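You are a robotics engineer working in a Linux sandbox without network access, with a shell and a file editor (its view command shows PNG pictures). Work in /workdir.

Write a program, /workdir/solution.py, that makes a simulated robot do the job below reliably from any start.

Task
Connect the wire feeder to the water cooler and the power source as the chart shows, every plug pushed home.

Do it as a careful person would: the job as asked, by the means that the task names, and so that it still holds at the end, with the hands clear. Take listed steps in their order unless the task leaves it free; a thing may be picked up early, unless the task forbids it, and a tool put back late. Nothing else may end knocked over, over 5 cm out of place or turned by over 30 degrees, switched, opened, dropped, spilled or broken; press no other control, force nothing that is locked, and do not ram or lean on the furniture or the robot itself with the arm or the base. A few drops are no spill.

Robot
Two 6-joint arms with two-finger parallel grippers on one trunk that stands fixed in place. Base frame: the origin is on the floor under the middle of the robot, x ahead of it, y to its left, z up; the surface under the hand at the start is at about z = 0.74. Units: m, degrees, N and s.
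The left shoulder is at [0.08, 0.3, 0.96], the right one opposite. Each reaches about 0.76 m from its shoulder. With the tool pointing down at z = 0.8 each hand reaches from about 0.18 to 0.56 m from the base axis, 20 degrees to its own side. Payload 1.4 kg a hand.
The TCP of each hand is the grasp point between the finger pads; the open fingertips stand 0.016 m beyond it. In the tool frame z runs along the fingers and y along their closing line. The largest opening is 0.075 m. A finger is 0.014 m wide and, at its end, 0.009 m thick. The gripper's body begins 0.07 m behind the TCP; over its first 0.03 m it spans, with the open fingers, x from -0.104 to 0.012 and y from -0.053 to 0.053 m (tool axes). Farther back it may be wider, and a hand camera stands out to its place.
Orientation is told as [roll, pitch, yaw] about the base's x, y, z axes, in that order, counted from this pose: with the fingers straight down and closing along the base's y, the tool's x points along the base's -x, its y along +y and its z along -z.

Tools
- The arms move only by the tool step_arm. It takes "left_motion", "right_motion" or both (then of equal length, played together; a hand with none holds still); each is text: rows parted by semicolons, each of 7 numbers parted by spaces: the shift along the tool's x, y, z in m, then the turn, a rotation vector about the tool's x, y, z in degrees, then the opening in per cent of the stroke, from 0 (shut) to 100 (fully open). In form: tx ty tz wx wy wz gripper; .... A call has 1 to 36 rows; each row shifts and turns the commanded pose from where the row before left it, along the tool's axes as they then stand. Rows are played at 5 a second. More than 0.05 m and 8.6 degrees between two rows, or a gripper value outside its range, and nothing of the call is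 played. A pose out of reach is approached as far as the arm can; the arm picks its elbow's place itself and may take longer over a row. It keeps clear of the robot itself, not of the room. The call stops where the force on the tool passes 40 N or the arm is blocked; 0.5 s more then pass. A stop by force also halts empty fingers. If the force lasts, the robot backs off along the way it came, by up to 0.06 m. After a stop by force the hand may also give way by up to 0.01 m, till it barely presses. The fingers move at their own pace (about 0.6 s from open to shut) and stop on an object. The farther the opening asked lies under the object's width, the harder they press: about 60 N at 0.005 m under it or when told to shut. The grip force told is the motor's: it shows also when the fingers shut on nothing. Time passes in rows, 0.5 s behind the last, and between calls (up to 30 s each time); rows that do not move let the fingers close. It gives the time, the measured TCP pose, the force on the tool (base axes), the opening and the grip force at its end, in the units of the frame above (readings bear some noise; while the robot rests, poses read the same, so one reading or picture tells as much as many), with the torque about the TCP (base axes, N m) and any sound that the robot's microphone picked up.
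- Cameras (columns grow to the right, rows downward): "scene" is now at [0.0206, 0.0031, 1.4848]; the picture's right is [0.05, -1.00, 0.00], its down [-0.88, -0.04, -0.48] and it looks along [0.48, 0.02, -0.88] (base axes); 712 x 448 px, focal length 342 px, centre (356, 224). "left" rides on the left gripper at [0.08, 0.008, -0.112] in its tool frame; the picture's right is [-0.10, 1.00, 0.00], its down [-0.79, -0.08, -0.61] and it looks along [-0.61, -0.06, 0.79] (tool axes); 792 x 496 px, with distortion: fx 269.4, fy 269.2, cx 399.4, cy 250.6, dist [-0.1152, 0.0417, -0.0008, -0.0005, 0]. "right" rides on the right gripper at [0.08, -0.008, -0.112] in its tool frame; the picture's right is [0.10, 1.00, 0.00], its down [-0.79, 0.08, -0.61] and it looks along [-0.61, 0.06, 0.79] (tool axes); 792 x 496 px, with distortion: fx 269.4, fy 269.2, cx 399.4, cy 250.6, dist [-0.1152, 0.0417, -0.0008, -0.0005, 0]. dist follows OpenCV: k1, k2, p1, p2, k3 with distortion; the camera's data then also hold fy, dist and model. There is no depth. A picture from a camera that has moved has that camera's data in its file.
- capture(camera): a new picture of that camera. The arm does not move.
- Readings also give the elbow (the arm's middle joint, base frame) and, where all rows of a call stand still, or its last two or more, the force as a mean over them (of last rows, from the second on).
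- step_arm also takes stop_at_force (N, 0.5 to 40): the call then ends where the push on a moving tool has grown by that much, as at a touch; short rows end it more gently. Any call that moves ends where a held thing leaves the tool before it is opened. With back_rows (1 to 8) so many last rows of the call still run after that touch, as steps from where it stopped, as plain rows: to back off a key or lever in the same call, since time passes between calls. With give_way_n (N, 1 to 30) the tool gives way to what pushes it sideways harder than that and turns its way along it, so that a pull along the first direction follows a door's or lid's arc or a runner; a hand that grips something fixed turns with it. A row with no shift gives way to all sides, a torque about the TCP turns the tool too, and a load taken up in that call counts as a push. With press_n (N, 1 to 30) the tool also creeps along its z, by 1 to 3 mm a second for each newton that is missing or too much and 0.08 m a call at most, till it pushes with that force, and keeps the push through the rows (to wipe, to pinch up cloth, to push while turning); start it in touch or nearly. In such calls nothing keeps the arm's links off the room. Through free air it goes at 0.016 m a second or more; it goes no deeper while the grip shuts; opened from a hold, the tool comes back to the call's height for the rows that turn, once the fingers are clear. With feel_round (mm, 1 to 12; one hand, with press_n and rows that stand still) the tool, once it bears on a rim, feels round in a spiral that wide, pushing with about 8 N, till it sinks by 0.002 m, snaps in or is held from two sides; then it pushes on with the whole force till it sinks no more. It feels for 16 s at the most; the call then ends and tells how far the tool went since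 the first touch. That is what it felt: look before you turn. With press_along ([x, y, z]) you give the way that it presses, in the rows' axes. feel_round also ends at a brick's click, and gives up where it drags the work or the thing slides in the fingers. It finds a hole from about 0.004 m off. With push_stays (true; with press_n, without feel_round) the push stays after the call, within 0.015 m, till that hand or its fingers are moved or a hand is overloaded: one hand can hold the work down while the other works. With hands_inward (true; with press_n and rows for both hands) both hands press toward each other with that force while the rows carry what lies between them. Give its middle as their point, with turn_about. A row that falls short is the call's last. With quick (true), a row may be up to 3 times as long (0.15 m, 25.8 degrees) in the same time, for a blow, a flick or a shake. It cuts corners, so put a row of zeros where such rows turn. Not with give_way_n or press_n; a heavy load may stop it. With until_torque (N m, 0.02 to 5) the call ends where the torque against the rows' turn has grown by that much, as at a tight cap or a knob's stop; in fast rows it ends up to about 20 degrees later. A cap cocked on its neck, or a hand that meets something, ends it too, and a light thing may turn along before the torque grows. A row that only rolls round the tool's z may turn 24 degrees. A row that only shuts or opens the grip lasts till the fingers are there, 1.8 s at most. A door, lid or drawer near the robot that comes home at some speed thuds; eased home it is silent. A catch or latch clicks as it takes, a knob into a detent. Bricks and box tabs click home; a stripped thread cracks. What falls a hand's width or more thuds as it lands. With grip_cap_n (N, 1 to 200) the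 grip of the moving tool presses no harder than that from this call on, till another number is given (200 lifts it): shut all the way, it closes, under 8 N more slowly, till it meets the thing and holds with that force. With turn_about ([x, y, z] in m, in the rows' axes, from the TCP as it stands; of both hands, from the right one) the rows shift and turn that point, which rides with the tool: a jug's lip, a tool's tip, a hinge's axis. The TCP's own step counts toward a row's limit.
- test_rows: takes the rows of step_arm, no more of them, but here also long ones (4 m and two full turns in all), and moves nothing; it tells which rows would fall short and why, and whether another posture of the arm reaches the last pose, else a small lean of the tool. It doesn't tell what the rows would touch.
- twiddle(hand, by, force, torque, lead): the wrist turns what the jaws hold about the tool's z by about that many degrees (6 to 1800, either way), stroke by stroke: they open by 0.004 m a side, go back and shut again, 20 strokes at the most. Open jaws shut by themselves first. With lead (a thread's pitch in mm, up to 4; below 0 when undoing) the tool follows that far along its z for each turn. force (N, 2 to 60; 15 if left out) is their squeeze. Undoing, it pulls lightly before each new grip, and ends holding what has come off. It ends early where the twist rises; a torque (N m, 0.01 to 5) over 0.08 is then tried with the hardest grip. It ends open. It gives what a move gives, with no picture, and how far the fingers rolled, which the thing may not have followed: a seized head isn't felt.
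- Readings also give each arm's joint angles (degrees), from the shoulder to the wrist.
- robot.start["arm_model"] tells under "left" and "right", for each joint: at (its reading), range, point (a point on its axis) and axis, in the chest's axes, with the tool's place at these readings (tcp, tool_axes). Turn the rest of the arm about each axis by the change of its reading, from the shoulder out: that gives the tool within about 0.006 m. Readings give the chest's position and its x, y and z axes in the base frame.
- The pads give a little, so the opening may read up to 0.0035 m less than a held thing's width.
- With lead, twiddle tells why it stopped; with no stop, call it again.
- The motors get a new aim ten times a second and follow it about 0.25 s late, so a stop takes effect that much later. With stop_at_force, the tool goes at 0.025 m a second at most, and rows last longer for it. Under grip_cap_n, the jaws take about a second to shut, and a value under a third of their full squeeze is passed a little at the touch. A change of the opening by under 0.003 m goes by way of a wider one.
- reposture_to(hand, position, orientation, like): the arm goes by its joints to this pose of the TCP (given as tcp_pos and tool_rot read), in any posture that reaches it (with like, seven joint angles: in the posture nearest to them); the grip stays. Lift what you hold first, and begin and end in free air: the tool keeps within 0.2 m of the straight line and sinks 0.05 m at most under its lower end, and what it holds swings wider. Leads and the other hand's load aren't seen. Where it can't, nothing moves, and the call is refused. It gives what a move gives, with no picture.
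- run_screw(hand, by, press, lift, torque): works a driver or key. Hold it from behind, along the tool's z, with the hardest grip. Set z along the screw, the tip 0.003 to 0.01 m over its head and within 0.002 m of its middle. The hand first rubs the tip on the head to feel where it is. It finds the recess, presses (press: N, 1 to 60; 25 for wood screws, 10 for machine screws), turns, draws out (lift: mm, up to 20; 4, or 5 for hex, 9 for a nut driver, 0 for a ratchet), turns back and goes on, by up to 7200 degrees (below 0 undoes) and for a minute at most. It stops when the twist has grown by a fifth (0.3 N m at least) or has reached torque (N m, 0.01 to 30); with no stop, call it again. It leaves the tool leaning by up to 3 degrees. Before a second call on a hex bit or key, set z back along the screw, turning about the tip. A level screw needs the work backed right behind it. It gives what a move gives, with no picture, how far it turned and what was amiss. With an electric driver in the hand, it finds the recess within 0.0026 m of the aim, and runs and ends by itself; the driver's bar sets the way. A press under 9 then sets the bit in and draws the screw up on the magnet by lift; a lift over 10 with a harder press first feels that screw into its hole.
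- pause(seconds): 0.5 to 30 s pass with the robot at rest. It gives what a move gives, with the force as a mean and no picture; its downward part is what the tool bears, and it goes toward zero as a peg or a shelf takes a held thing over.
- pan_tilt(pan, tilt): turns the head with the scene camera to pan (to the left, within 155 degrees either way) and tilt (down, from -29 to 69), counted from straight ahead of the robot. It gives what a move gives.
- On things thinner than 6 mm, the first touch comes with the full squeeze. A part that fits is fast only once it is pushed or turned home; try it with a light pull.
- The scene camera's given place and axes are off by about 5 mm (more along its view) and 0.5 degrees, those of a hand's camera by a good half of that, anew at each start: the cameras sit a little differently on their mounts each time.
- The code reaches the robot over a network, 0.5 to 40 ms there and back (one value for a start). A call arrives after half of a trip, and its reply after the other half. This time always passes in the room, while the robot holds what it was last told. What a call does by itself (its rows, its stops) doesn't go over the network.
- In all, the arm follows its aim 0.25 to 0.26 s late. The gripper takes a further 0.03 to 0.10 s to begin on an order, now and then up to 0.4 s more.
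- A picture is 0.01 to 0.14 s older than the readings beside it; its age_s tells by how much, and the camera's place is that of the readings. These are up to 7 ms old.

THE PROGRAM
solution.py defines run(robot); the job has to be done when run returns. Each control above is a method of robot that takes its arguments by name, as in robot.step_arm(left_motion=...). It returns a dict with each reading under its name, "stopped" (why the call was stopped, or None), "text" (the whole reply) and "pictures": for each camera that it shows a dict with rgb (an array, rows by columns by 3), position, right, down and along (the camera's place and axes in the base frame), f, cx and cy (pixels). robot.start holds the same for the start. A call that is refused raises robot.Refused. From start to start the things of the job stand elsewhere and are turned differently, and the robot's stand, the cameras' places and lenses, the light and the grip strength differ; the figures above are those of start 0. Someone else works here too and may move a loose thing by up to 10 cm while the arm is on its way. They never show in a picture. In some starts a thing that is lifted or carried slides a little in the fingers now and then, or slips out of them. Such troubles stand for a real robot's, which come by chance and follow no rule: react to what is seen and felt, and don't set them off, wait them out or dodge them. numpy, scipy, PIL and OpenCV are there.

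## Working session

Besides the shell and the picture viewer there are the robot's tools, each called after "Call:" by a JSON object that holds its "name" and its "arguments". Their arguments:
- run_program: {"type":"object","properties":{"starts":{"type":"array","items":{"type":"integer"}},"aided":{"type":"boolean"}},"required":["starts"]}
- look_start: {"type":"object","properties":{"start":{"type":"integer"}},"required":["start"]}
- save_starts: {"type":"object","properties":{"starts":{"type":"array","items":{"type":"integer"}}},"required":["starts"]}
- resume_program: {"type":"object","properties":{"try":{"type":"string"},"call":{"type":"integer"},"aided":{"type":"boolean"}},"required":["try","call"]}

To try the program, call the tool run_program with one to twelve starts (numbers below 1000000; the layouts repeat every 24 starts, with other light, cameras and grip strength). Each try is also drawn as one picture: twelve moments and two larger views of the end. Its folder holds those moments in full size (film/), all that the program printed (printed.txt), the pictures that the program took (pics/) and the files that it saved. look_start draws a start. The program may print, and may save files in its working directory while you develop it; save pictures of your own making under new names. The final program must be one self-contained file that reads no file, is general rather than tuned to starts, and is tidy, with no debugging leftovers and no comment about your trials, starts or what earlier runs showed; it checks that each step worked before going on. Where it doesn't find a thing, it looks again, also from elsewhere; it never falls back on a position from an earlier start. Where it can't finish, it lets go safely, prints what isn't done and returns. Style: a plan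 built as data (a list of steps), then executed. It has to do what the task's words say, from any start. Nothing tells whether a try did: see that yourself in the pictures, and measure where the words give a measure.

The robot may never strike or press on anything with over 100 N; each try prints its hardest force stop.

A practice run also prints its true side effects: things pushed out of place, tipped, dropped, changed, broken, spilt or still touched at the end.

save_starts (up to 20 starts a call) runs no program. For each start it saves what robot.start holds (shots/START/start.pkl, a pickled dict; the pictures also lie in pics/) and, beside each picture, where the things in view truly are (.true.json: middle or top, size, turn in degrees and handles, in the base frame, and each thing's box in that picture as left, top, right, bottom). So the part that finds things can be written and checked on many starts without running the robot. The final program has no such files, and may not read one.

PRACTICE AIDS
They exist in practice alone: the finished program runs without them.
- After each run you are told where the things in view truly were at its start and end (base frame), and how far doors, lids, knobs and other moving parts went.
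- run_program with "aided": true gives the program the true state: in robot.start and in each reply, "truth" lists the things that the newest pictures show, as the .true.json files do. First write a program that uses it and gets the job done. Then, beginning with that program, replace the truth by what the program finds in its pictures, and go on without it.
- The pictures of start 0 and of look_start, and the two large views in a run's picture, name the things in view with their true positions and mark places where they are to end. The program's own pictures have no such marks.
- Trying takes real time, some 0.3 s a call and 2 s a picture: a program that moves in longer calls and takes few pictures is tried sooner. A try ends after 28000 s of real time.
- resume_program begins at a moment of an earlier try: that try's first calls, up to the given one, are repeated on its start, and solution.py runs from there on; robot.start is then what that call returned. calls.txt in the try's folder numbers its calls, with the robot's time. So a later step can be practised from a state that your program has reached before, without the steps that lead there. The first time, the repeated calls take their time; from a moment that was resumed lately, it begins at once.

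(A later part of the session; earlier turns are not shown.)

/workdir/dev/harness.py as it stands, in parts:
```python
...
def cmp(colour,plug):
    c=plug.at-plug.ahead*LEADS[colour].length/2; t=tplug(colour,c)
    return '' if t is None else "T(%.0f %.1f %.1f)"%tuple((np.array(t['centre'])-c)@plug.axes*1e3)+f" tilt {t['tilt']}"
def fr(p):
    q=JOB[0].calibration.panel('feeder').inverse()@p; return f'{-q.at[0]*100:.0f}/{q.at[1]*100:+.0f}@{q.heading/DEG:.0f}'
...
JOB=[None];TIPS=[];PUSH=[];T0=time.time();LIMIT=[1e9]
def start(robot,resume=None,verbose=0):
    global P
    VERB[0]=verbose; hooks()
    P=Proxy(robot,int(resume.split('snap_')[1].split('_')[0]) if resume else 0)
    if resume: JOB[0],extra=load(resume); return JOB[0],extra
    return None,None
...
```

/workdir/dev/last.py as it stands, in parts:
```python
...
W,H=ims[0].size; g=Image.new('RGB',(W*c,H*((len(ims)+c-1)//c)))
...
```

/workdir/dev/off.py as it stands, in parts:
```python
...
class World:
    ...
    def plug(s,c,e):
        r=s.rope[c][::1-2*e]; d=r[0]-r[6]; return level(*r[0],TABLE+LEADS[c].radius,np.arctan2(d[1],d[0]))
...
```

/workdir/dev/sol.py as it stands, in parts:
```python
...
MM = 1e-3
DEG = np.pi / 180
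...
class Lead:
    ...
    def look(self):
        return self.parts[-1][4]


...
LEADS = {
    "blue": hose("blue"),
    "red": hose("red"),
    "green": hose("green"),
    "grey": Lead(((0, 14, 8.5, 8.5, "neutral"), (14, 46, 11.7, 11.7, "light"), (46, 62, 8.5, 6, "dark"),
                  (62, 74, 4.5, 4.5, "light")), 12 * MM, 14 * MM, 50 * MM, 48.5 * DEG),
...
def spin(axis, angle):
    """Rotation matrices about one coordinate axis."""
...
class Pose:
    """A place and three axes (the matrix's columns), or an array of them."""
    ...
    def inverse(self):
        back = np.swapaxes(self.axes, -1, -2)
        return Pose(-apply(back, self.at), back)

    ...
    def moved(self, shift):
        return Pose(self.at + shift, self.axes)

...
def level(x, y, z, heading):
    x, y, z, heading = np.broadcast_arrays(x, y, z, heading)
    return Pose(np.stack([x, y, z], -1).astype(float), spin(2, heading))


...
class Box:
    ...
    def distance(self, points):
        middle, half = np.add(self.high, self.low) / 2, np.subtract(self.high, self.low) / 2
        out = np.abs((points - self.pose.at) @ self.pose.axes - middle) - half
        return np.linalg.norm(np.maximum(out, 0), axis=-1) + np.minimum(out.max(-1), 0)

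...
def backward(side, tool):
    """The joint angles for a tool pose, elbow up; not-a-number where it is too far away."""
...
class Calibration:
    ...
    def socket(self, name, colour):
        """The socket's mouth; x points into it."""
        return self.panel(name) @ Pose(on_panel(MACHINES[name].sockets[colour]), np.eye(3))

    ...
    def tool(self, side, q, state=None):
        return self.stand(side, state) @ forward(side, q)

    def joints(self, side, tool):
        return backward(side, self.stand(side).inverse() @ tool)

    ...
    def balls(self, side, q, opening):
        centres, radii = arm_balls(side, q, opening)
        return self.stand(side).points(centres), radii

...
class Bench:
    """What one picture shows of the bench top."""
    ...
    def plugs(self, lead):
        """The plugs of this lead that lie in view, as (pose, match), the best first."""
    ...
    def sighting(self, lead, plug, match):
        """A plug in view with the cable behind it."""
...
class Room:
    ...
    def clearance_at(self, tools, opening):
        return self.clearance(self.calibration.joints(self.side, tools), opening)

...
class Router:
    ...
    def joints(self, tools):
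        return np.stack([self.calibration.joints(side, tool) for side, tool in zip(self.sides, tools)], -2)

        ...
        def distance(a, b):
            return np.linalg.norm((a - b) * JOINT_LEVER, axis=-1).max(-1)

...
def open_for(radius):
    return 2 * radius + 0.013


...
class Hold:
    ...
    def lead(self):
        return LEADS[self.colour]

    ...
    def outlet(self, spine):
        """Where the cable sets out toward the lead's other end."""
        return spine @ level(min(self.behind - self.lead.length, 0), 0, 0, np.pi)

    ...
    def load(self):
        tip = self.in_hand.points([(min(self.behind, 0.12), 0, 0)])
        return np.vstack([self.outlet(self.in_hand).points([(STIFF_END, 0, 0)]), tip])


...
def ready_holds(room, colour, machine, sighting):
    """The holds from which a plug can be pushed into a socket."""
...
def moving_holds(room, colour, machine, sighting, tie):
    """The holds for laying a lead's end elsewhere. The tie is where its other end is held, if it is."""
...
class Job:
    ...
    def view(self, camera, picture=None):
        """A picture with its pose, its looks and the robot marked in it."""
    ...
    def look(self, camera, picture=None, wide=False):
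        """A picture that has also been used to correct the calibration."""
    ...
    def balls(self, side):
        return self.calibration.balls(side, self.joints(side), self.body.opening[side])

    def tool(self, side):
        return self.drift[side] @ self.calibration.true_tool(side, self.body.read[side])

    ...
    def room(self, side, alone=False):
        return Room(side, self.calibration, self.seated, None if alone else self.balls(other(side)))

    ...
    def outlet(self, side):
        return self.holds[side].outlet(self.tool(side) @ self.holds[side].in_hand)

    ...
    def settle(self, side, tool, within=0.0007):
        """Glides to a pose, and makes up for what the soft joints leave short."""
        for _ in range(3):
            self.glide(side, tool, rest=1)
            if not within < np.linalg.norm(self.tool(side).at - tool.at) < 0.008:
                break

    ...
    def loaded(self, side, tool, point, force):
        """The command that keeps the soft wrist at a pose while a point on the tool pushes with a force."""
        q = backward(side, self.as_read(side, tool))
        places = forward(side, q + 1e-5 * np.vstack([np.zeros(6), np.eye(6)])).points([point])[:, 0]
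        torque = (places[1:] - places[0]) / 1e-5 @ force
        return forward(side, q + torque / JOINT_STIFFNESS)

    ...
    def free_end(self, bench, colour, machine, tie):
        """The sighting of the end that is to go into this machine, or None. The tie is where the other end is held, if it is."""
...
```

```bash
cd /workdir; cat > dev/x4.py <<'E'
import harness as H
from harness import *
def run(robot,snap,ys,zs,force=7):
    job,(side,lead,mouth,plug)=H.start(robot,snap,0); B=job.body
    frame=level(*mouth.at,mouth.heading); ahead=np.array([0.001,0,0])
    tool_at=lambda place: mouth.moved(frame.axes@place)@plug.inverse()
    tip=lambda:(frame.inverse()@job.tool(side)@plug).at
    job.settle(side,tool_at(-14*ahead)); lag=B.read[side].inverse()@B.aim[side]; wind=np.zeros(3)
    def cmd(place,f=0): return job.loaded(side,tool_at(place+wind),plug.at,f*mouth.ahead)@lag
    def play(*c,**k):
        B.play({side:list(c)},pace=0.2,**k); return tip()
    def dq(): return (backward(side,B.aim[side]@lag.inverse())-backward(side,B.read[side]))/DEG
    f=lambda p:'(%4.1f %4.1f %4.1f)'%tuple(p*1e3)
    # rim
    out=[]
    for x in range(-12,7,2):
        p=play(cmd(np.array([x-1,5,5])*MM),cmd(np.array([x,5,5])*MM)); print(x,f(p),dq().round(2),round(-B.force[side]@mouth.ahead,1))
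        if x==-6: wind=np.array([x,5,5])*MM-p
    rim=p[0]-0.0003
    for z in zs:
        for y in ys:
            aim=np.array([rim,y*MM,z*MM]); back=tip()*[0,1,1]+[rim-0.008,0,0]
            p0=play(cmd(back),cmd(aim-11*ahead),cmd(aim-11*ahead),*[cmd(aim-k*ahead) for k in (9.5,8,6.5,5,4,3)])
            wind+=0.7*(aim-3*ahead-p0)
            p1=play(*[cmd(aim-k*ahead) for k in (2,1,0,-1)]); d1=dq()
            p2=play(cmd(aim+ahead,force/2),cmd(aim+2*ahead,force)); F=-B.force[side]@mouth.ahead
            print(y,z,f(p0),f(p1),'%.1f'%d1[3],f(p2),'%.0fN'%F,'IN' if p2[0]>rim+0.002 else '',flush=True)
            for pull in (2,5,9):
                if p2[0]>rim+0.001: p2=play(cmd(p2-4*ahead,-pull))
    job.look(side); print(cmp(job.holds[side].colour,job.tool(side)@plug))
E
cat > solution.py <<'E'
import sys; sys.path.insert(0,'/workdir/dev')
import x4
def run(robot): x4.run(robot,'/workdir/runs/021_start7/snap_052_push.pkl',(-2,0,2,4,6),(5,3,1,-1,-3))
E
```

```text
(no output)
```

Call:
{"name": "resume_program", "arguments": {"try": "021_start7", "call": 52, "aided": true}}

```text
start 7: the program ran to its end; ended at 282 s after 114 calls; force stops 0; side effects: hook black lead a is still touched; hook black lead b is still touched; picture: runs/022_start7/film.png
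truly, at the start (base frame, m): blue hose middle [0.455, 0.242, 0.746]; blue plug middle [0.426, 0.488, 0.749], turned 180.0 degrees; blue plug middle [0.484, -0.005, 0.749], turned -175.0 degrees; red hose middle [0.392, 0.086, 0.746]; red plug middle [0.379, 0.333, 0.749], turned 177.0 degrees; red plug middle [0.404, -0.162, 0.749], turned -179.0 degrees; green hose middle [0.454, -0.12, 0.746]; green plug middle [0.425, 0.127, 0.749], turned -179.0 degrees; green plug middle [0.483, -0.367, 0.749], turned -175.0 degrees; grey lead middle [0.339, -0.104, 0.746]; grey plug middle [0.345, 0.147, 0.752], turned 179.0 degrees; grey plug middle [0.337, -0.355, 0.752], turned -1.0 degrees; black lead middle [0.288, -0.027, 0.748]; black plug middle [0.287, 0.235, 0.753], turned 0.0 degrees; black plug middle [0.288, -0.288, 0.753], turned -180.0 degrees; water cooler middle [0.679, 0.292, 0.861], turned -93.0 degrees
truly, at the end (base frame, m): blue hose middle [0.455, 0.242, 0.746]; blue plug middle [0.426, 0.488, 0.749], turned 180.0 degrees; blue plug middle [0.484, -0.005, 0.749], turned -175.0 degrees; red hose middle [0.392, 0.086, 0.746]; red plug middle [0.404, -0.162, 0.749], turned -179.0 degrees; green hose middle [0.454, -0.12, 0.746]; green plug middle [0.425, 0.127, 0.749], turned -179.0 degrees; green plug middle [0.483, -0.367, 0.749], turned -175.0 degrees; grey lead middle [0.335, -0.105, 0.746]; grey plug middle [0.344, 0.146, 0.752], turned 179.0 degrees; grey plug middle [0.314, -0.355, 0.752], turned -6.0 degrees; black lead middle [0.319, -0.193, 0.786]; black plug middle [0.49, -0.062, 0.788], turned 97.0 degrees; black plug middle [0.279, -0.436, 0.808], turned 176.0 degrees; wire feeder middle [0.676, 0.032, 0.861], turned -93.0 degrees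; power source middle [0.672, -0.24, 0.871], turned -88.0 degrees
-12 (-12.5  5.1  3.7) [-0.04 -0.19  0.24 -0.37 -0.01 -0.07] -1.8
-10 (-9.7  4.2  5.6) [-0.06 -0.15  0.47 -0.42 -0.09 -0.11] 0.9
-8 (-7.3  4.2  5.8) [-0.03 -0.17  0.55 -0.46 -0.07 -0.08] 1.8
-6 (-5.1  3.6  5.2) [-0.04 -0.31  0.65 -0.37 -0.02  0.01] 2.4
-4 (-4.3  6.3  3.6) [ 0.07 -0.37  0.66 -0.64  0.11  0.  ] 1.2
-2 (-1.8  5.2  5.6) [ 0.03 -0.24  0.76 -0.58  0.1  -0.03] 1.2
0 (-1.3  5.9  5.3) [-0.07 -0.02  0.28 -0.44 -0.04 -0.16] 3.1
2 ( 1.0  5.3  5.3) [-0.05 -0.13  0.56 -0.64  0.09 -0.09] 1.2
4 ( 2.0  6.0  4.0) [-0.06 -0.18  0.58 -0.98  0.14 -0.21] 4.5
6 ( 2.2  5.6  2.7) [-0.15 -0.23  0.71 -1.49  0.29 -0.2 ] 3.4
-2 5 (-1.0 -0.6  5.2) ( 1.2 -1.5  3.4) -1.1 ( 3.4 -0.1  3.8) 7N 
0 5 (-1.6 -0.9  5.5) ( 1.5  0.6  3.3) -0.6 ( 3.5  1.7  3.6) 5N 
2 5 (-1.2  1.8  4.8) ( 1.5  2.3  3.7) -1.0 ( 3.5  3.9  4.3) 5N 
4 5 (-1.5  3.6  4.7) ( 1.4  4.3  3.4) -0.5 ( 3.5  5.8  4.0) 5N 
6 5 (-0.6  5.5  4.6) ( 1.3  6.2  3.7) -0.2 ( 2.9  7.5  4.2) 7N 
-2 3 (-1.5 -3.0  2.4) ( 1.1 -0.7  2.4) 0.0 ( 3.7  1.2  2.6) 5N 
0 3 (-0.8  0.6  3.4) ( 1.5  0.5  1.9) -0.6 ( 3.6  1.6  2.6) 6N 
2 3 (-1.5  1.7  3.2) ( 1.5  3.0  1.4) -0.9 ( 3.4  4.4  2.3) 3N 
4 3 (-1.2  3.7  3.5) ( 1.5  4.4  2.0) -0.4 ( 3.6  5.7  1.1) 11N 
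6 3 (-1.1  6.2  1.6) ( 1.1  6.3  1.2) -1.1 ( 3.6  8.0  1.9) 7N 
-2 1 (-0.4 -2.6  1.7) ( 1.3 -0.1 -0.3) 0.2 ( 3.5  1.2 -0.7) 4N 
0 1 (-0.6  0.5  0.6) ( 1.2  0.6 -0.3) -0.3 ( 3.0  1.8 -0.7) 9N 
2 1 (-2.4  1.5  0.3) ( 2.0  2.7 -0.7) -0.8 ( 4.7  3.0 -0.7) 4N IN
4 1 (-0.4  3.3  1.8) ( 1.3  4.7 -0.2) -0.1 ( 3.3  5.7  0.2) 5N 
6 1 (-1.0  5.9  1.4) ( 1.5  6.2 -0.4) -0.9 ( 3.5  7.8 -0.2) 7N 
-2 -1 (-1.1 -1.8 -2.0) ( 1.3 -1.8 -2.1) 0.2 ( 3.4 -0.5 -1.2) 2N 
0 -1 (-1.7  0.6 -0.5) ( 2.0  0.8 -2.1) -0.1 ( 7.9  2.7 -1.9) 4N IN
2 -1 (-1.2  1.4 -1.6) ( 2.0  1.8 -1.8) 0.4 ( 6.5  3.1 -1.5) 3N IN
4 -1 (-0.0  3.0 -1.3) ( 1.7  3.8 -1.8) -0.4 ( 6.5  3.1 -1.4) 2N IN
6 -1 (-1.7  5.2 -0.9) ( 1.4  6.4 -2.1) -0.1 ( 3.5  7.9 -1.3) 7N 
-2 -3 (-0.8 -1.4 -2.6) ( 1.2 -1.2 -3.3) -0.2 ( 3.3 -0.3 -3.6) 8N 
0 -3 (-1.3 -0.5 -2.6) ( 2.8  0.7 -2.8) -0.3 ( 7.8  2.2 -1.5) 4N IN
2 -3 (-0.8  1.9 -3.3) ( 2.6  1.6 -3.2) 0.2 ( 8.2  2.5 -1.2) -1N IN
4 -3 (-0.6  3.0 -3.3) ( 3.1  3.3 -3.2) 0.1 ( 7.3  3.3 -1.5) 3N IN
6 -3 (-1.3  5.5 -2.8) ( 1.4  6.7 -3.9) 0.1 ( 3.1  7.7 -3.6) 9N 
T(0 0.1 2.6) tilt 90
```

```bash
cd /workdir; python3 - <<'E'
s=open('dev/x4.py').read()
s=s.replace("; print(x,f(p),dq().round(2),round(-B.force[side]@mouth.ahead,1))","; print(x,f(p),dq()[3].round(1),end=' ')")
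s=s.replace("            print(y,z,f(p0),f(p1),'%.1f'%d1[3],f(p2),'%.0fN'%F,'IN' if p2[0]>rim+0.002 else '',flush=True)","            p3=p2; p2=play(cmd(p2+2*ahead,force+3)); print(f(p1),'%.1f'%(1e3*p3[0]),f(p2) if p2[0]>rim+0.004 else '%.1f'%(1e3*p2[0]),B.heard,flush=True)")
s=s.replace("range(-12,7,2)","range(-14,5,2)").replace("if x==-6","if x==-10").replace("if p2[0]>rim+0.001: p2=","if p2[0]>rim+0.003: p2=")
open('dev/x4.py','w').write(s)
E
cat > solution.py <<'E'
import sys; sys.path.insert(0,'/workdir/dev')
import x4
def run(robot): x4.run(robot,'/workdir/runs/021_start5/snap_212_push.pkl',(-4,-2,0,2,4),(4,2,0,-2,-4))
E
```

```text
(no output)
```

Call:
{"name": "resume_program", "arguments": {"try": "021_start5", "call": 212, "aided": true}}

```text
start 5: the program crashed; ended at 362 s after 17 calls; force stops 5, the hardest at 47 N; side effects: none; picture: runs/023_start5/film.png
truly, at the start (base frame, m): blue hose middle [0.42, 0.037, 0.748]; blue plug middle [0.403, 0.284, 0.749], turned 4.0 degrees; blue plug middle [0.428, -0.211, 0.749], turned -179.0 degrees; red hose middle [0.317, 0.017, 0.746]; red plug middle [0.308, 0.265, 0.749], turned 177.0 degrees; red plug middle [0.325, -0.231, 0.749], turned -180.0 degrees; green hose middle [0.411, -0.127, 0.746]; green plug middle [0.462, 0.116, 0.749], turned 165.0 degrees; green plug middle [0.38, -0.373, 0.749], turned 176.0 degrees; grey lead middle [0.308, -0.217, 0.746]; grey plug middle [0.293, 0.034, 0.752], turned -176.0 degrees; grey plug middle [0.326, -0.467, 0.752], turned 4.0 degrees; black lead middle [0.248, -0.134, 0.748]; black plug middle [0.248, 0.127, 0.753], turned 0.0 degrees; black plug middle [0.248, -0.395, 0.753], turned -180.0 degrees; water cooler middle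 [0.607, 0.188, 0.861], turned -91.0 degrees
truly, at the end (base frame, m): blue hose middle [0.303, 0.283, 0.748]; blue plug middle [0.343, 0.523, 0.749], turned 159.0 degrees; blue plug middle [0.339, 0.042, 0.749], turned 17.0 degrees; red hose middle [0.306, 0.023, 0.746]; red plug middle [0.262, 0.267, 0.749], turned -165.0 degrees; red plug middle [0.326, -0.224, 0.749], turned 3.0 degrees; green hose middle [0.298, 0.246, 0.75]; green plug middle [0.281, 0.494, 0.749], turned -170.0 degrees; green plug middle [0.329, 0.0, 0.749], turned 8.0 degrees; grey lead middle [0.294, -0.218, 0.746]; grey plug middle [0.291, 0.033, 0.752], turned 3.0 degrees; grey plug middle [0.29, -0.469, 0.752], turned 178.0 degrees; black lead middle [0.328, -0.257, 0.779]; black plug middle [0.469, -0.174, 0.795], turned -84.0 degrees; black plug middle [0.459, -0.383, 0.794], turned -107.0 degrees; power source middle [0.636, -0.37, 0.871], turned -106.0 degrees
-14 (-186.9 -159.9 89.9) -91.5 -12 (-186.9 -158.9 91.3) -91.4 -10 (-186.2 -158.5 92.3) -91.2 -8 (-246.1 -92.4 154.0) -78.4 -6 (-246.1 -92.4 154.0) -77.9 -4 (-246.5 -91.8 153.8) -77.2 -2 (-246.5 -91.8 153.8) -76.7 0 (-246.5 -91.8 153.8) -76.2 2 (-246.5 -91.8 153.8) -75.6 4 (-246.6 -91.8 153.8) -75.1 (-255.6 -239.7 18.3) -236.5 (-9.6 -221.3 -7.8) 
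Traceback (most recent call last):
  File "solution.py", line 3, in run
    def run(robot): x4.run(robot,'/workdir/runs/021_start5/snap_212_push.pkl',(-4,-2,0,2,4),(4,2,0,-2,-4))
                    ~~~~~~^^^^^^^^^^^^^^^^^^^^^^^^^^^^^^^^^^^^^^^^^^^^^^^^^^^^^^^^^^^^^^^^^^^^^^^^^^^^^^^^
  File "/workdir/dev/x4.py", line 29, in run
    if p2[0]>rim+0.003: p2=play(cmd(p2-4*ahead,-pull))
                                ~~~^^^^^^^^^^^^^^^^^^
  File "/workdir/dev/x4.py", line 9, in cmd
    def cmd(place,f=0): return job.loaded(side,tool_at(place+wind),plug.at,f*mouth.ahead)@lag
                               ~~~~~~~~~~^^^^^^^^^^^^^^^^^^^^^^^^^^^^^^^^^^^^^^^^^^^^^^^^
  File "/workdir/dev/sol.py", line 1611, in loaded
    q = backward(side, self.as_read(side, tool))
                       ~~~~~~~~~~~~^^^^^^^^^^^^
  File "/workdir/dev/sol.py", line 1557, in as_read
    raise Setback(f"a place is out of the {side} arm's reach")
sol.Setback: a place is out of the right arm's reach
```

```bash
cd /workdir; wc -l runs/021_start5/calls.txt; sed -n '50,54p;208,214p' runs/021_start5/calls.txt | cut -c1-150; head -5 runs/023_start5/calls.txt | cut -c1-200;  tail -20 runs/023_start5/calls.txt | cut -c1-150; grep -n "^\[21[0-2]" runs/021_start5/log.txt | cut -c1-150
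```

```text
273 runs/021_start5/calls.txt
50 114.4 s step_arm
51 116.8 s step_arm
52 116.8 s capture
53 118.5 s step_arm
54 119.5 s step_arm
208 360.1 s step_arm
209 361.1 s step_arm
210 364.3 s step_arm
211 368.0 s step_arm
212 368.0 s capture
213 369.6 s step_arm
214 370.5 s step_arm
1 7.3 s step_arm
2 9.7 s step_arm
3 9.7 s capture
4 13.3 s step_arm
5 13.3 s capture
210 327.4 s step_arm
211 328.6 s step_arm
212 328.7 s capture
213 329.7 s step_arm
214 331.0 s step_arm
215 332.0 s step_arm
216 332.9 s step_arm
217 335.8 s step_arm
218 336.8 s step_arm
219 337.7 s step_arm
220 338.7 s step_arm
221 339.6 s step_arm
222 340.6 s step_arm
223 341.5 s step_arm
224 347.3 s step_arm
225 350.0 s step_arm
226 350.8 s step_arm
227 352.1 s step_arm
228 357.6 s step_arm
229 362.4 s step_arm
73:[210 364s] carry R 5/-18@-16 h6
74:[212 368s] push Rp roll 10 held [-3.2  0.  -2.6] T(6 -0.6 0.1) tilt 92
```

```bash
cd /workdir; grep -h -A1 -E "push Rp" runs/021_start1/log.txt | head -5| cut -c1-900; grep -h -E "tips" runs/021_start1/log.txt | sed -n '3,4p' | cut -c1-900;  grep -h -E "push|tips" runs/021_start5/log.txt | sed -n '3,6p' | cut -c1-1000; python3 - <<'E'
import pickle
for r,n in (('021_start1',170),('021_start5',110),('021_start7',145),('021_start1',320)):
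    L=pickle.load(open(f'/workdir/runs/{r}/log.pkl','rb'))
    for k,name,kw,x in L:
        if k==n: print(r,x['right_joint angles'],x['right_tcp_pos'],x['right_tool_rot'],x['right_contact_force'])
E
```

```text
[149 242s] push Rp roll 50 held [-3.1  0.  -0.6] T(7 -0.4 -2.1) tilt 94
[179 275s]    | stopped in row 2 (right hand): the force on the tool passed its limit at 40 N (the readings are from after the stop); th
--
[195 304s] push Rp roll 45 held [-0.4  0.  -1.5] T(3 -0.0 -1.6) tilt 91
[208 317s]    | heard: snap
[179 275s]    tips (-14.9 0.4 0.3 1N)(-13.7 -0.3 0.9 0N)(-4.9 -0.3 1.5 3N)(0.5 0.5 -0.5 4N)(-5.1 -2.1 1.9 3N)(-0.3 0.6 -0.0 -1N)(-4.9 -1.7 2.6 4N)(-2.5 0.5 0.1 3N)(-7.5 -1.5 2.1 1N)(-3.3 0.2 0.5 2N)(-6.9 -2.1 2.1 1N)(-2.2 0.1 -0.7 2N)(-7.3 -1.5 1.0 3N)(-2.7 0.2 -1.0 3N)(-6.8 -1.8 1.1 2N)(-2.6 0.2 -0.4 2N)(-6.4 -4.2 2.3 2N)(-1.9 0.7 -0.4 1N)(2.1 1.1 -0.8 7N)(5.0 1.0 -0.8 10N)(6.1 1.7 -0.9 14N)(6.4 2.1 -1.1 14N)(7.5 2.3 -1.4 14N)(7.7 2.2 -2.0 18N)(8.7 2.7 -1.7 22N)(9.1 2.8 -1.6 24N)(9.9 2.4 -1.7 25N)(11.0 2.1 -1.1 35N)(11.3 2.2 -1.5 33N)
[209 320s]    tips (-14.5 -0.5 0.8 1N)(-13.5 -0.3 1.1 1N)(-14.0 -0.3 1.9 0N)(-2.7 -0.9 3.4 1N)(2.6 0.7 1.2 2N)(5.7 0.2 1.3 4N)(8.2 0.3 1.5 5N)(11.1 -0.1 1.6 5N)(13.1 0.3 0.9 11N)(14.0 0.6 1.0 13N)(15.1 0.1 1.2 16N)(15.3 0.5 1.4 13N)(19.3 -0.6 2.3 10N)(17.9 0.7 0.9 2N)
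[79 152s] push Rp roll 45 held [ 0.5  0.  -3.9] T(6 0.1 2.3) tilt 91
[118 200s]    tips (-13.5 -1.7 3.4 1N)(-14.3 -0.3 1.4 -0N)(-4.1 1.3 2.4 3N)(-1.8 0.3 -1.8 1N)(-8.4 -0.4 1.0 0N)(-4.0 0.4 -0.7 2N)(-9.8 -2.2 1.4 0N)(-3.8 -0.3 -0.7 2N)(-9.7 -0.7 1.2 1N)(-4.1 -2.0 0.5 3N)(-9.9 -0.3 2.3 1N)(-4.0 0.9 1.9 3N)(-10.0 -2.5 2.6 1N)(-4.1 -1.1 2.1 3N)(-10.4 0.0 -3.3 2N)(-3.9 -1.7 -2.4 4N)(-10.1 1.5 1.2 1N)(-4.1 4.4 -0.7 1N)(-10.1 2.6 -3.2 1N)(-1.9 0.9 -2.4 2N)(1.3 -2.2 -1.2 -1N)(2.2 -2.8 -1.2 2N)(4.2 -3.5 -0.7 4N)(5.2 -3.9 -0.2 7N)(6.7 -4.4 0.1 5N)(7.8 -4.5 0.3 5N)(8.5 -4.5 0.3 6N)(11.4 -5.9 1.2 10N)(11.6 -5.9 0.6 11N)(12.9 -6.0 1.6 19N)(13.2 -6.1 1.8 20N)(14.2 -6.3 1.9 22N)(14.3 -6.2 1.6 20N)(15.5 -6.9 1.9 27N)(16.5 -6.1 1.7 27N)(16.8 -5.9 1.5 30N)(10.4 -5.1 0.3 -11N)(-0.7 -0.9 -1.6 1N)(-37.8 14.6 -23.3 -2N)
[134 230s] push Rp roll 45 held [ 0.4  0.  -2.5] T(6 -0.1 1.0) tilt 91
[147 246s]    tips (-13.8 0.6 1.8 1N)(-12.3 -1.4 2.3 1N)(-15.2 -0.5 1.1 -1N)(-3.8 -0.6 1.6 3N)(2.9 1.0 -0.7 4N)(7.0 -0.9 -0.1 1N)(10.3 -2.1 0.4 4N)(11.3 -1.7 -0.2 9N)(13.1 -2.5 0.5 11N)(14.1 -2.3 0.2 14N)(14.2 -1.7 -0.1 14N)(18.9 -4.1 0.8 11N)(16.5 -0.2 -1.1 3N)
021_start1 [-28.7, 40.5, 0.0, 124.8, -19.1, 34.7, 17.7] [0.449, -0.3482, 0.7847] [60.0, -18.8, -39.2] [-13.6, -3.4, 4.2]
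021_start5 [-31.5, 30.8, 0.0, 139.6, -36.7, 48.3, 27.1] [0.4338, -0.3815, 0.7992] [55.1, -25.7, -53.7] [-18.2, 7.4, -4.6]
021_start7 [-20.8, 40.5, 0.0, 123.0, -26.9, 37.6, 19.0] [0.4847, -0.3111, 0.795] [60.0, -27.5, -33.8] [-16.9, -1.4, 2.5]
021_start1 [28.7, 37.2, 0.0, 123.2, -14.1, 138.9, -9.6] [0.4567, -0.2315, 0.7875] [-52.4, -26.3, 35.7] [-8.8, -2.2, 0.6]
```

```bash
cd /workdir; cat src/p3_*.py
```

```text
# ------------------------------------------------------------------------------ machines and calibration


def panel_edges(design):
    """The dark-to-bright edges on a front panel, as pairs of points in the panel's frame."""
    def circle(u, v, radius, count):
        angle = 2 * np.pi * (np.arange(count)[:, None] + [0, 0.01]) / count
        return on_panel(np.stack([u + radius * np.cos(angle), v + radius * np.sin(angle)], -1))

    def line(*corners):
        return outline(on_panel(corners), 8 * MM)

    across, low, high = design.screws
    edges = [circle(u, v, RING_RADIUS / MM, 24) for u, v in design.sockets.values()]
    edges += [circle(u, v, 3.3, 8) for u in (-across, across) for v in (low, high)]
    edges += [line((a, c), (b, c), (b, d), (a, d), (a, c)) for a, b, c, d in design.prints]
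    a, b, c, _ = design.band
    edges.append(line((a, c), (b, c)))
    if design.paint:
        edges.append(line((a, c), (b, c), (b, -39), (a, -39), (a, c))[round((b - a) / 8):])
    return np.vstack(edges)


def panel_probes(design, from_above):
    """Points on a machine, in its panel's frame, by the look that they have."""
    probes = {look: [] for look in ("blue", "red", "green", "ink", "paper")}
    for colour, place in design.sockets.items():
        if colour != "grey":
            probes[colour if colour != "black" else "ink"] += list(on_panel(place + grid((-9, 9), (-9, 9))))
    a, b, c, d = design.band
    probes["ink"] += list(on_panel(grid(np.linspace(a + 6, b - 6, 6), [c + 3, d - 3])))
    probes["paper"] += list(on_panel(grid(np.linspace(a + 15, b - 15, 5), [-29])))
    probes["paper"] += list(on_panel(grid([a + 8, b - 8], [30, 70])))
    if from_above and design.paint:
        half = design.width / 2 - 0.02
        probes[design.paint] += list(grid((0.02, 0.08, 0.14), (-half, half), [design.top - SOCKET_ROW]))
    return {look: np.array(points) for look, points in probes.items() if points}


EDGES = {name: panel_edges(design) for name, design in MACHINES.items()}


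def machine_match(view, name, evidence, panels):
    """How much the picture looks like a machine with its panel at these poses in the camera's frame."""
    total = 0
    for look, points in panel_probes(MACHINES[name], view.camera == "scene").items():
        uv, inside = view.pixels(panels.points(points))
        total = total + (sample(evidence[look], uv) * inside).sum(-1)
    return total


class Calibration:
    """A Kalman filter for the machines' places and for the errors of the cameras and the joints.

    An arm's errors are those of its six joints, and that of its hand's place in the first posture.
    """

    SLOTS = {"cooler": slice(0, 3), "feeder": slice(3, 6), "power": slice(6, 9), "scene": slice(9, 15),
             "left": slice(15, 24), "right": slice(24, 33)}
    MACHINE_SPREAD = [0.02, 0.02, 5 * DEG]
    SCENE_SPREAD = [0.004, 0.004, 0.008, 0.6 * DEG, 0.6 * DEG, 0.6 * DEG]
    ARM_SAG = [0, 0.5 * DEG, 0.7 * DEG, 0, 0, 0, 0.001, 0, -0.002]
    ARM_SPREAD = [0.5 * DEG, 0.5 * DEG, 0.6 * DEG, 3 * DEG, 2 * DEG, 3.5 * DEG, 0.003, 0.003, 0.003]
    ARM_TILT = spin(1, -0.9 * DEG)
    PICTURE_SPREAD = [0.0012] * 3 + [0.35 * DEG] * 3
    MOUNT_SPREAD = np.array([0.003, 0.003, 0.005, 0.2 * DEG, 0.2 * DEG, 0.2 * DEG])

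    def __init__(self, first_tools, mounts):
        self.first_tool = dict(first_tools)
        self.first_joints = {side: backward(side, tool) for side, tool in first_tools.items()}
        self.told_mount, self.mount = dict(mounts), dict(mounts)
        self.state = np.r_[np.zeros(15), self.ARM_SAG * 2]
        self.covariance = np.diag(np.square(self.MACHINE_SPREAD * 3 + self.SCENE_SPREAD + self.ARM_SPREAD * 2))

    def panel(self, name, state=None):
        x, y, heading = (self.state if state is None else state)[self.SLOTS[name]]
        return level(x, y, SOCKET_ROW, heading)

    def socket(self, name, colour):
        """The socket's mouth; x points into it."""
        return self.panel(name) @ Pose(on_panel(MACHINES[name].sockets[colour]), np.eye(3))

    def stand(self, side, state=None):
        """The frame in which an arm's model holds."""
        error = (self.state if state is None else state)[self.SLOTS[side]]
        hand = forward(side, self.first_joints[side] + error[:6]).at
        return Pose(self.first_tool[side].at + error[6:] - self.ARM_TILT @ hand, self.ARM_TILT)

    def true_joints(self, side, read, state=None):
        return backward(side, read) + (self.state if state is None else state)[self.SLOTS[side]][:6]

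    def read_joints(self, side, q):
        return q - self.state[self.SLOTS[side]][:6]

    def tool(self, side, q, state=None):
        return self.stand(side, state) @ forward(side, q)

    def joints(self, side, tool):
        return backward(side, self.stand(side).inverse() @ tool)

    def true_tool(self, side, read, state=None):
        return self.tool(side, self.true_joints(side, read, state), state)

    def read_tool(self, side, tool):
        return forward(side, self.read_joints(side, self.joints(side, tool)))

    def balls(self, side, q, opening):
        centres, radii = arm_balls(side, q, opening)
        return self.stand(side).points(centres), radii

    def camera(self, view, state=None):
        side = view.camera
        if side == "scene":
            return view.read.nudged((self.state if state is None else state)[self.SLOTS[side]])
        return self.true_tool(side, view.read @ self.told_mount[side].inverse(), state) @ self.mount[side]

    def fit_mount(self, view, opening):
        """Finds where a hand's camera really sits from the outline of its open fingers."""
        finger = outline(FINGER_OUTLINE + [0, opening / 2, 0], 3.5 * MM)
        edges = np.vstack([finger[:, ::-1], finger * [1, -1, 1]])
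        told = self.told_mount[view.camera]

        def edges_at(x):
            mount = told.nudged(x)
            return (edges - mount.at) @ mount.axes

        fits = [fit_edges(view, edges_at, np.diag(self.MOUNT_SPREAD ** -2), np.r_[x, y, 0, 0, 0, 0], (8, 6, 4, 3, 2))
                for x, y in grid((-0.002, 0.002), (-0.002, 0.002))]
        x, _, matched, _ = max(fits, key=lambda fit: fit[2])
        if matched > 0.6 * len(edges):
            self.mount[view.camera] = told.nudged(x)
        return matched > 0.6 * len(edges)

    def find_machines(self, view):
        """Looks anew, in the head camera's picture, for each machine that is not where it is thought to be."""
        evidence = view.evidence(view.robot, 0.2)
        into_camera = view.pose.inverse()
        shares = []
        for name, way in (("feeder", 0), ("cooler", 1), ("power", -1)):
            def panel_at(x):
                return into_camera @ level(x[..., 0], x[..., 1], SOCKET_ROW, x[..., 2])

            def score(x):
                return machine_match(view, name, evidence, panel_at(x))

            def fitted(place):
                x, _, matched, _ = fit_edges(view, lambda x: panel_at(place + x).points(EDGES[name]),
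                                             np.diag(np.power(self.MACHINE_SPREAD, -2)), np.zeros(3), (4, 3, 2, 2), view.robot)
                return matched / len(EDGES[name]), place + x

            slot = self.SLOTS[name]
            share = fitted(self.state[slot])[0]
            if share < 0.6:
                starts = self.places_beside_feeder(name, way) if way else grid(
                    np.arange(0.2, 0.75, 0.012), np.arange(-0.55, 0.55, 0.015), np.arange(-60, 61, 8) * DEG)
                best = starts[np.argsort(-score(starts))[:60]]
                guesses = [climb(score, some, [0.008, 0.008, 3 * DEG])[0] for some in (best, *best[::12])]
                better, place = max(map(fitted, guesses), key=lambda fit: fit[0])
                if better > 1.2 * share:
                    share, self.state[slot] = better, place
                    self.covariance[slot], self.covariance[:, slot] = 0, 0
                    self.covariance[slot, slot] = np.diag(np.square(self.MACHINE_SPREAD))
            shares.append(share)
        return shares

    def places_beside_feeder(self, name, way):
        feeder = self.panel("feeder")
        apart = (MACHINES["feeder"].width + MACHINES[name].width) / 2
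        near = grid(np.arange(-0.12, 0.12, 0.008), way * (apart + np.arange(0, 0.18, 0.008)), np.arange(-24, 25, 4) * DEG)
        return np.column_stack([feeder.points(near * [1, 1, 0])[:, :2], near[:, 2] + feeder.heading])

    def update(self, view, hidden, wide=False):
        """Fits the panels in a picture. On success the picture's pose and the calibration are corrected."""
        spread = np.array(self.PICTURE_SPREAD) * (0.3 if view.camera == "scene" else 3 if wide else 1)
        prior = np.diag(np.r_[np.zeros(33), spread ** 2])
        prior[:33, :33] = self.covariance
        view.pose = self.camera(view)
        shown = {}
        for name, edges in EDGES.items():
            panel = self.panel(name)
            facing = unit(panel.points(edges[:, 0]) - view.pose.at) @ panel.ahead > 0.2
            shown[name] = edges[facing & (view.project(panel.points(edges[:, 0]))[1] | wide)]
        if sum(len(edges) for edges in shown.values()) < 40:
            return False

        def camera_at(x):
            return self.camera(view, self.state + x[:33]).nudged(x[33:])

        def edges_at(x):
            back = camera_at(x).inverse()
            return np.vstack([(back @ self.panel(name, self.state + x[:33])).points(edges)
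                              for name, edges in shown.items()])

        start = self.rough_fit(view, camera_at, prior) if wide else np.zeros(39)
        spans = (4, 3, 3, 2, 2) if view.camera == "scene" else (10, 8, 6, 4, 3, 2, 2)
        x, information, matched, visible = fit_edges(view, edges_at, np.linalg.inv(prior), start, spans, hidden)
        if matched < max(30, 0.4 * visible) or x @ np.linalg.solve(prior, x) > 60:
            return False
        view.pose = camera_at(x)
        self.state = self.state + x[:33]
        self.covariance = np.linalg.inv(information)[:33, :33] + np.diag([0.0003 ** 2] * 33)
        return True

    def rough_fit(self, view, camera_at, prior):
        """A first guess for update from the panels' colours, while the joints' errors are still unknown."""
        back = view.pose.inverse()
        changes = [back @ camera_at(1e-5 * e) for e in np.eye(39)]
        slope = np.array([np.r_[change.at, turn_vector(change.axes)] for change in changes]).T / 1e-5
        root = np.linalg.cholesky(slope @ prior @ slope.T)
        evidence = view.evidence(view.robot, 0.2)

        def score(x):
            cameras = view.pose.nudged(x @ root.T).inverse()
            return (sum(machine_match(view, name, evidence, cameras @ self.panel(name)) for name in MACHINES)
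                    - 0.3 * (x ** 2).sum(1))

        best, _ = climb(score, 1.3 * RANDOM.normal(size=(3000, 6)), 0.35, rounds=9, brood=40)
        return prior @ slope.T @ np.linalg.solve(root.T, best)

    def boxes(self, seated):
        """The machines with their handles and knobs, and the plugs that sit in them."""
        boxes = []
        for colour, name in seated:
            lead = LEADS[colour]
            boxes.append(Box(self.socket(name, colour), (lead.pin - lead.length, -lead.radius, -lead.radius),
                             (0, lead.radius, lead.radius)))
        for name, design in MACHINES.items():
            panel, half, top = self.panel(name), design.width / 2, design.top - SOCKET_ROW
            boxes.append(Box(panel, (0, -half, -0.1), (design.depth, half, top)))
            boxes.append(Box(panel, (0.04, -0.015, top), (design.depth - 0.04, 0.015, top + 0.045)))
            for knob in on_panel(design.knobs) if design.knobs else ():
                boxes.append(Box(panel, knob - [0.022, 0.017, 0.017], knob + [0, 0.017, 0.017]))
        return boxes
```

```bash
cd /workdir; cat > dev/rl.py <<'E'
import sys,glob; sys.path.insert(0,'/workdir/dev')
import harness as H; from harness import *
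for f in sorted(glob.glob('runs/021*/snap*push*')):
    job,(side,lead,mouth,held)=H.load(f); h=job.holds[side]; room=job.room(side,alone=True); socket=job.calibration.socket(h.machine,h.colour)
    rolls=np.arange(-50,51,10)*DEG; mouths=socket@Pose(np.zeros(3),spin(0,rolls))
    t=mouths.moved(lead.pin*socket.ahead)@held.inverse(); g=room.clearance_at(t,open_for(lead.radius))
    c,r=job.calibration.balls(side,job.calibration.joints(side,t[5]),open_for(lead.radius)); d=np.array([b.distance(c)-r for b in room.firm]); i,j=np.unravel_index(d.argmin(),d.shape)
    print(f[9:24],h.colour,h.machine,(g*1e3).round().astype(int),'box',i-len(job.seated),'ball',j,len(r),round(d.min()*1e3))
E
OMP_NUM_THREADS=1 python3 dev/rl.py
```

```text
start1/snap_052 black feeder [   10    10    10    10    10    10     1 -1000 -1000 -1000 -1000] box 11 ball 68 69 -15
start1/snap_130 black feeder [   10    10    10    10    10    10     1 -1000 -1000 -1000 -1000] box 11 ball 68 69 -15
start1/snap_149 black power [  8   3 -10 -14 -13  -7 -14 -14   0   8  17] box 6 ball 9 69 -7
start1/snap_195 black power [ 10   4  -9 -12 -12  -7 -12 -12   1  10  19] box 6 ball 9 69 -7
start1/snap_255 green feeder [10 10 10 10 10 10 10 10 10 10  2] box 11 ball 68 69 0
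start1/snap_289 green power [ 9 10  7  7  7  7  7  7 -4  0  5] box 4 ball 10 69 7
start5/snap_052 black feeder [    9     9     9     9     9     9 -1000 -1000 -1000 -1000 -1000] box 11 ball 68 69 -26
start5/snap_079 black power [  7   6  -8 -11 -11  -7 -11 -11   3  11  21] box 6 ball 9 69 -7
start5/snap_134 black power [  8   5  -9 -11 -11  -6 -11 -11   2  11  20] box 6 ball 9 69 -6
start5/snap_193 green feeder [    9     9     9     9     9     9     9     9     9 -1000 -1000] box 11 ball 68 69 -5
start5/snap_212 green power [-49 -46 -36 -32 -21  -1   7   7  -3   1   6] box 2 ball 33 69 -1
start7/snap_052 black feeder [   10    10    10    10    10    10    10     1 -1000 -1000 -1000] box 11 ball 68 69 -8
start7/snap_114 black feeder [   10    10    10    10    10    10    10     1 -1000 -1000 -1000] box 11 ball 68 69 -8
start7/snap_134 black power [  9   4  -9 -13 -13  -6 -13 -13   1   9  19] box 6 ball 9 69 -6
```

```bash
cd /workdir; ls runs/021_start2/pics | head -20 | tr '\n' ' '; ls runs/021_start7/pics | tail -5; sed -n 1,30p runs/021_start2/log.txt | cut -c1-170; tail -32 runs/021_start7/log.txt | head -12 | cut -c1-170; cat dev/dbg.py dev/last.py
```

```text
000_left.json 000_left.png 000_right.json 000_right.png 000_scene.json 000_scene.png 004_scene.json 004_scene.png 006_left.json 006_left.png 010_right.json 010_right.png 013_scene.json 013_scene.png 016_left.json 016_left.png 030_scene.json 030_scene.png 033_left.json 033_left.png 205_right.png
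217_scene.json
217_scene.png
218_scene.json
218_scene.png
[9 24s] arms ['left', 'right'] mounted {'right', 'left'}
[9 24s] == black real 39
[10 24s] hold L~f 21/+26@86 s34 flip l-20 r0 m2 match 0.90 T(2 -0.4 0.0) tilt 90
[12 34s] aimed [-0.  0.] 0.7 
[15 39s] shut 0.0247 F [1.  1.4 1.4] tool err [-1.2 -0.2  0.9] [0.  0.3 0.2]
[16 40s] down L
[16 40s] carry L 22/+49@90 h8
[23 52s] hold L!f 22/+46@89 s62 l46 r0 m14 match 0.91 T(1 1.2 0.0) tilt 90
[25 58s] look left False drift [ 0.  0. -0.] [0. 0. 0.] [0.4 0.7 0.8 0.  1.9 1.6]
[25 58s] aimed [-0.1  3.7] 1.2 T(1 -3.0 0.0) tilt 90
[27 63s]    | stopped in row 8 (left hand): the force on the tool changed by as much as was asked; the commanded pose now lies on the 
[28 64s] shut 0.0249 F [-0.1 -0.5  3.8] tool err [-0.6 -0.9  2.5] [-0.  -0.1  0.4]
[29 65s] draw L
[29 65s] carry L 22/+48@90 h7
[31 66s] hold R~p 23/-2@-92 s34 flip l0 r0 m2 match 0.74 T(2 1.4 0.0) tilt 90
[33 75s] aimed [-0.   1.4] 0.8 
[36 80s] shut 0.0248 F [-1.1 -1.4  0.9] tool err [-1.8  0.7  0.4] [-0.1 -0.2 -0.3]
[37 81s] down R
[37 81s] carry R 15/-56@-110 h8 L 14/-16@-20 h7
[42 96s]    | heard: thud
[44 99s] nohold
[44 99s] draw L
[44 99s] carry L 16/+48@90 h7
[46 107s] hold R~p 25/+28@-129 s154 flip l40 r30 m-26 match 0.00 T(73 -8.8 -161.0) tilt 25
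[48 117s] !! Setback: it is not where it was seen
[50 122s] hold R~p 25/+28@-129 s154 flip l40 r30 m-25 match 0.00 T(-333 -68.4 63.0) tilt 91
[51 132s]    | right hand out of reach, approached as far as the arm can: row 16 (row 16: the arm would meet the robot's body; short by
[52 132s] !! Setback: it is not where it was seen
[54 137s] hold R~p 25/+28@-129 s154 flip l40 r30 m-25 match 0.00 T(-333 -68.4 63.0) tilt 91
[56 146s] !! Setback: it is not where it was seen
    detour = self.detour(rise, descent, margin, mind_leads)
  File "/workdir/dev/sol.py", line 1177, in detour
    vias = self.vias(start, goal)
  File "/workdir/dev/sol.py", line 1151, in vias
    vias = RANDOM.permutation(np.vstack([start + shares[:, None, None] * (goal - start), self.straight(start, goal, shares)]))
                                                                                         ~~~~~~~~~~~~~^^^^^^^^^^^^^^^^^^^^^
  File "/workdir/dev/sol.py", line 1132, in straight
    return self.joints([a.toward(b, shares) for a, b in zip(self.tools(start), self.tools(goal))])
                        ~~~~~~~~^^^^^^^^^^^
  File "/workdir/dev/sol.py", line 174, in toward
    self.axes @ turn(share * turn_vector(self.axes.T @ other.axes)))
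                             ~~~~~~~~~~~^^^^^^^^^^^^^^^^^^^^^^^^^^
import sys; sys.path.insert(0,'/workdir/dev'); args=sys.argv[1:]; sys.argv=['x','-v']
import off; from off import *
np.set_printoptions(precision=0,suppress=True,linewidth=200)
d=Router.detour
def det(s,a,b,*k):
    t=time.process_time(); r=None
    try: r=d(s,a,b,*k); return r
    finally:
        if time.process_time()-t>1.5:
            print('\nSLOW',s.sides,None if r is None else len(r),f'{time.process_time()-t:.1f}'); print(a/DEG,b/DEG,sep='\n')

            print(s.gaps(s.joints([x.toward(y,np.linspace(0,1,9)) for x,y in zip(s.tools(a),s.tools(b))])).T*1e3)
Router.detour=det
off.run(int(args[0]))
import sys,glob,os
from PIL import Image, ImageDraw
# last scene picture(s) of runs:  last.py cols scale run[:k]...
c=int(sys.argv[1]); sc=float(sys.argv[2]); ims=[]
for a in sys.argv[3:]:
    run,_,ks=a.partition(':'); d=glob.glob(f'/workdir/runs/{run}')[0]
    F=sorted(glob.glob(d+'/pics/*scene.png'),key=lambda f:int(os.path.basename(f).split('_')[0]))
    for k in (range(2,len(F)) if ks=='all' else [int(k) for k in (ks or '-1').split(',')]):
        im=Image.open(F[k]).convert("RGB").crop((90,130,660,390)); im=im.resize((int(im.width*sc),int(im.height*sc)),Image.BICUBIC); ImageDraw.Draw(im).text((3,3),f'{run} {k} {os.path.basename(F[k])[:4]}',fill=(255,255,0)); ims.append(im)
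W,H=ims[0].size; g=Image.new('RGB',(W*c,H*((len(ims)+c-1)//c)))
for i,im in enumerate(ims): g.paste(im,(W*(i%c),H*(i//c)))
g.save('/workdir/dev/g.png')
```

```bash
cd /workdir; python3 dev/last.py 2 1.2 021_start2:3,4,5,6 021_start7:-3,-2; cat > dev/d1.py <<'E'
import sys,glob,json; sys.path.insert(0,'/workdir/dev')
import harness as H; from harness import *
from PIL import Image
def pic(run,name):
    d=json.load(open(f'runs/{run}/pics/{name}.json')); d['rgb']=np.array(Image.open(f'runs/{run}/pics/{name}.png').convert('RGB')); return d
def bench_at(run,snap,name):
    job,(cam,pose)=H.load(f'runs/{run}/snap_{snap:03d}_look.pkl'); H.JOB[0]=job
    v=job.view(cam,pic(run,name)); v.pose=pose; return job,Bench(v,job.calibration,job.seated)
if __name__=='__main__':
    job,b=bench_at('021_start7',185,'217_scene'); lead=LEADS['green']
    for p,m in b.plugs(lead): s=b.sighting(lead,p,m); print(fr(p),m,s.credit)
    tie=job.outlet('left'); print(fr(tie)); e=job.free_end(b,'green','power',tie); print(fr(e.plug))
    room=job.room('right'); print(len(ready_holds(room,'green','power',e)),len(moving_holds(room,'green','power',e,tie)))
    print(job.body.read['left'].at,job.joints('left')/DEG,job.calibration.joints('left',job.calibration.tool('left',job.joints('left')))/DEG)
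E
OMP_NUM_THREADS=1 python3 dev/d1.py; grep -A14 "^\[172" runs/021_start7/log.txt | cut -c1-150|head -14
```

```text
16/-60@-72 0.71982586 0.7198258638381958
20/-49@-86 -0.012062354 -0.012062354013323784
22/-34@102 -0.068524525 -0.06852452456951141
nan/+nan@nan
8/-17@43
0 0
[ 0.3982 -0.1188  0.8543] [ 60.9447      nan      nan      nan 136.3833  87.546 ] [nan nan nan nan nan nan]
[172 294s] hold R~p 13/+7@-77 s28 flip l20 r0 m2 match 0.73 T(1 -0.9 0.0) tilt 90
[174 302s] aimed [0.  0.1] -0.3 
[177 308s] shut 0.0156 F [-1.  -2.1  1.3] tool err [-0.6  2.9  0. ] [-0.1  0.1 -0.1]
[178 309s] down R
[178 309s] carry R 17/-58@-110 h7 L 14/-16@30 h10
[185 330s] nohold
[185 330s] draw L
[185 330s] carry L 16/+52@90 h7
Traceback (most recent call last):
  File "/workdir/dev/harness.py", line 112, in run
    try: sol.run(P)
         ~~~~~~~^^^
  File "/workdir/dev/sol.py", line 1952, in run
    getattr(job, action)(*details)
```

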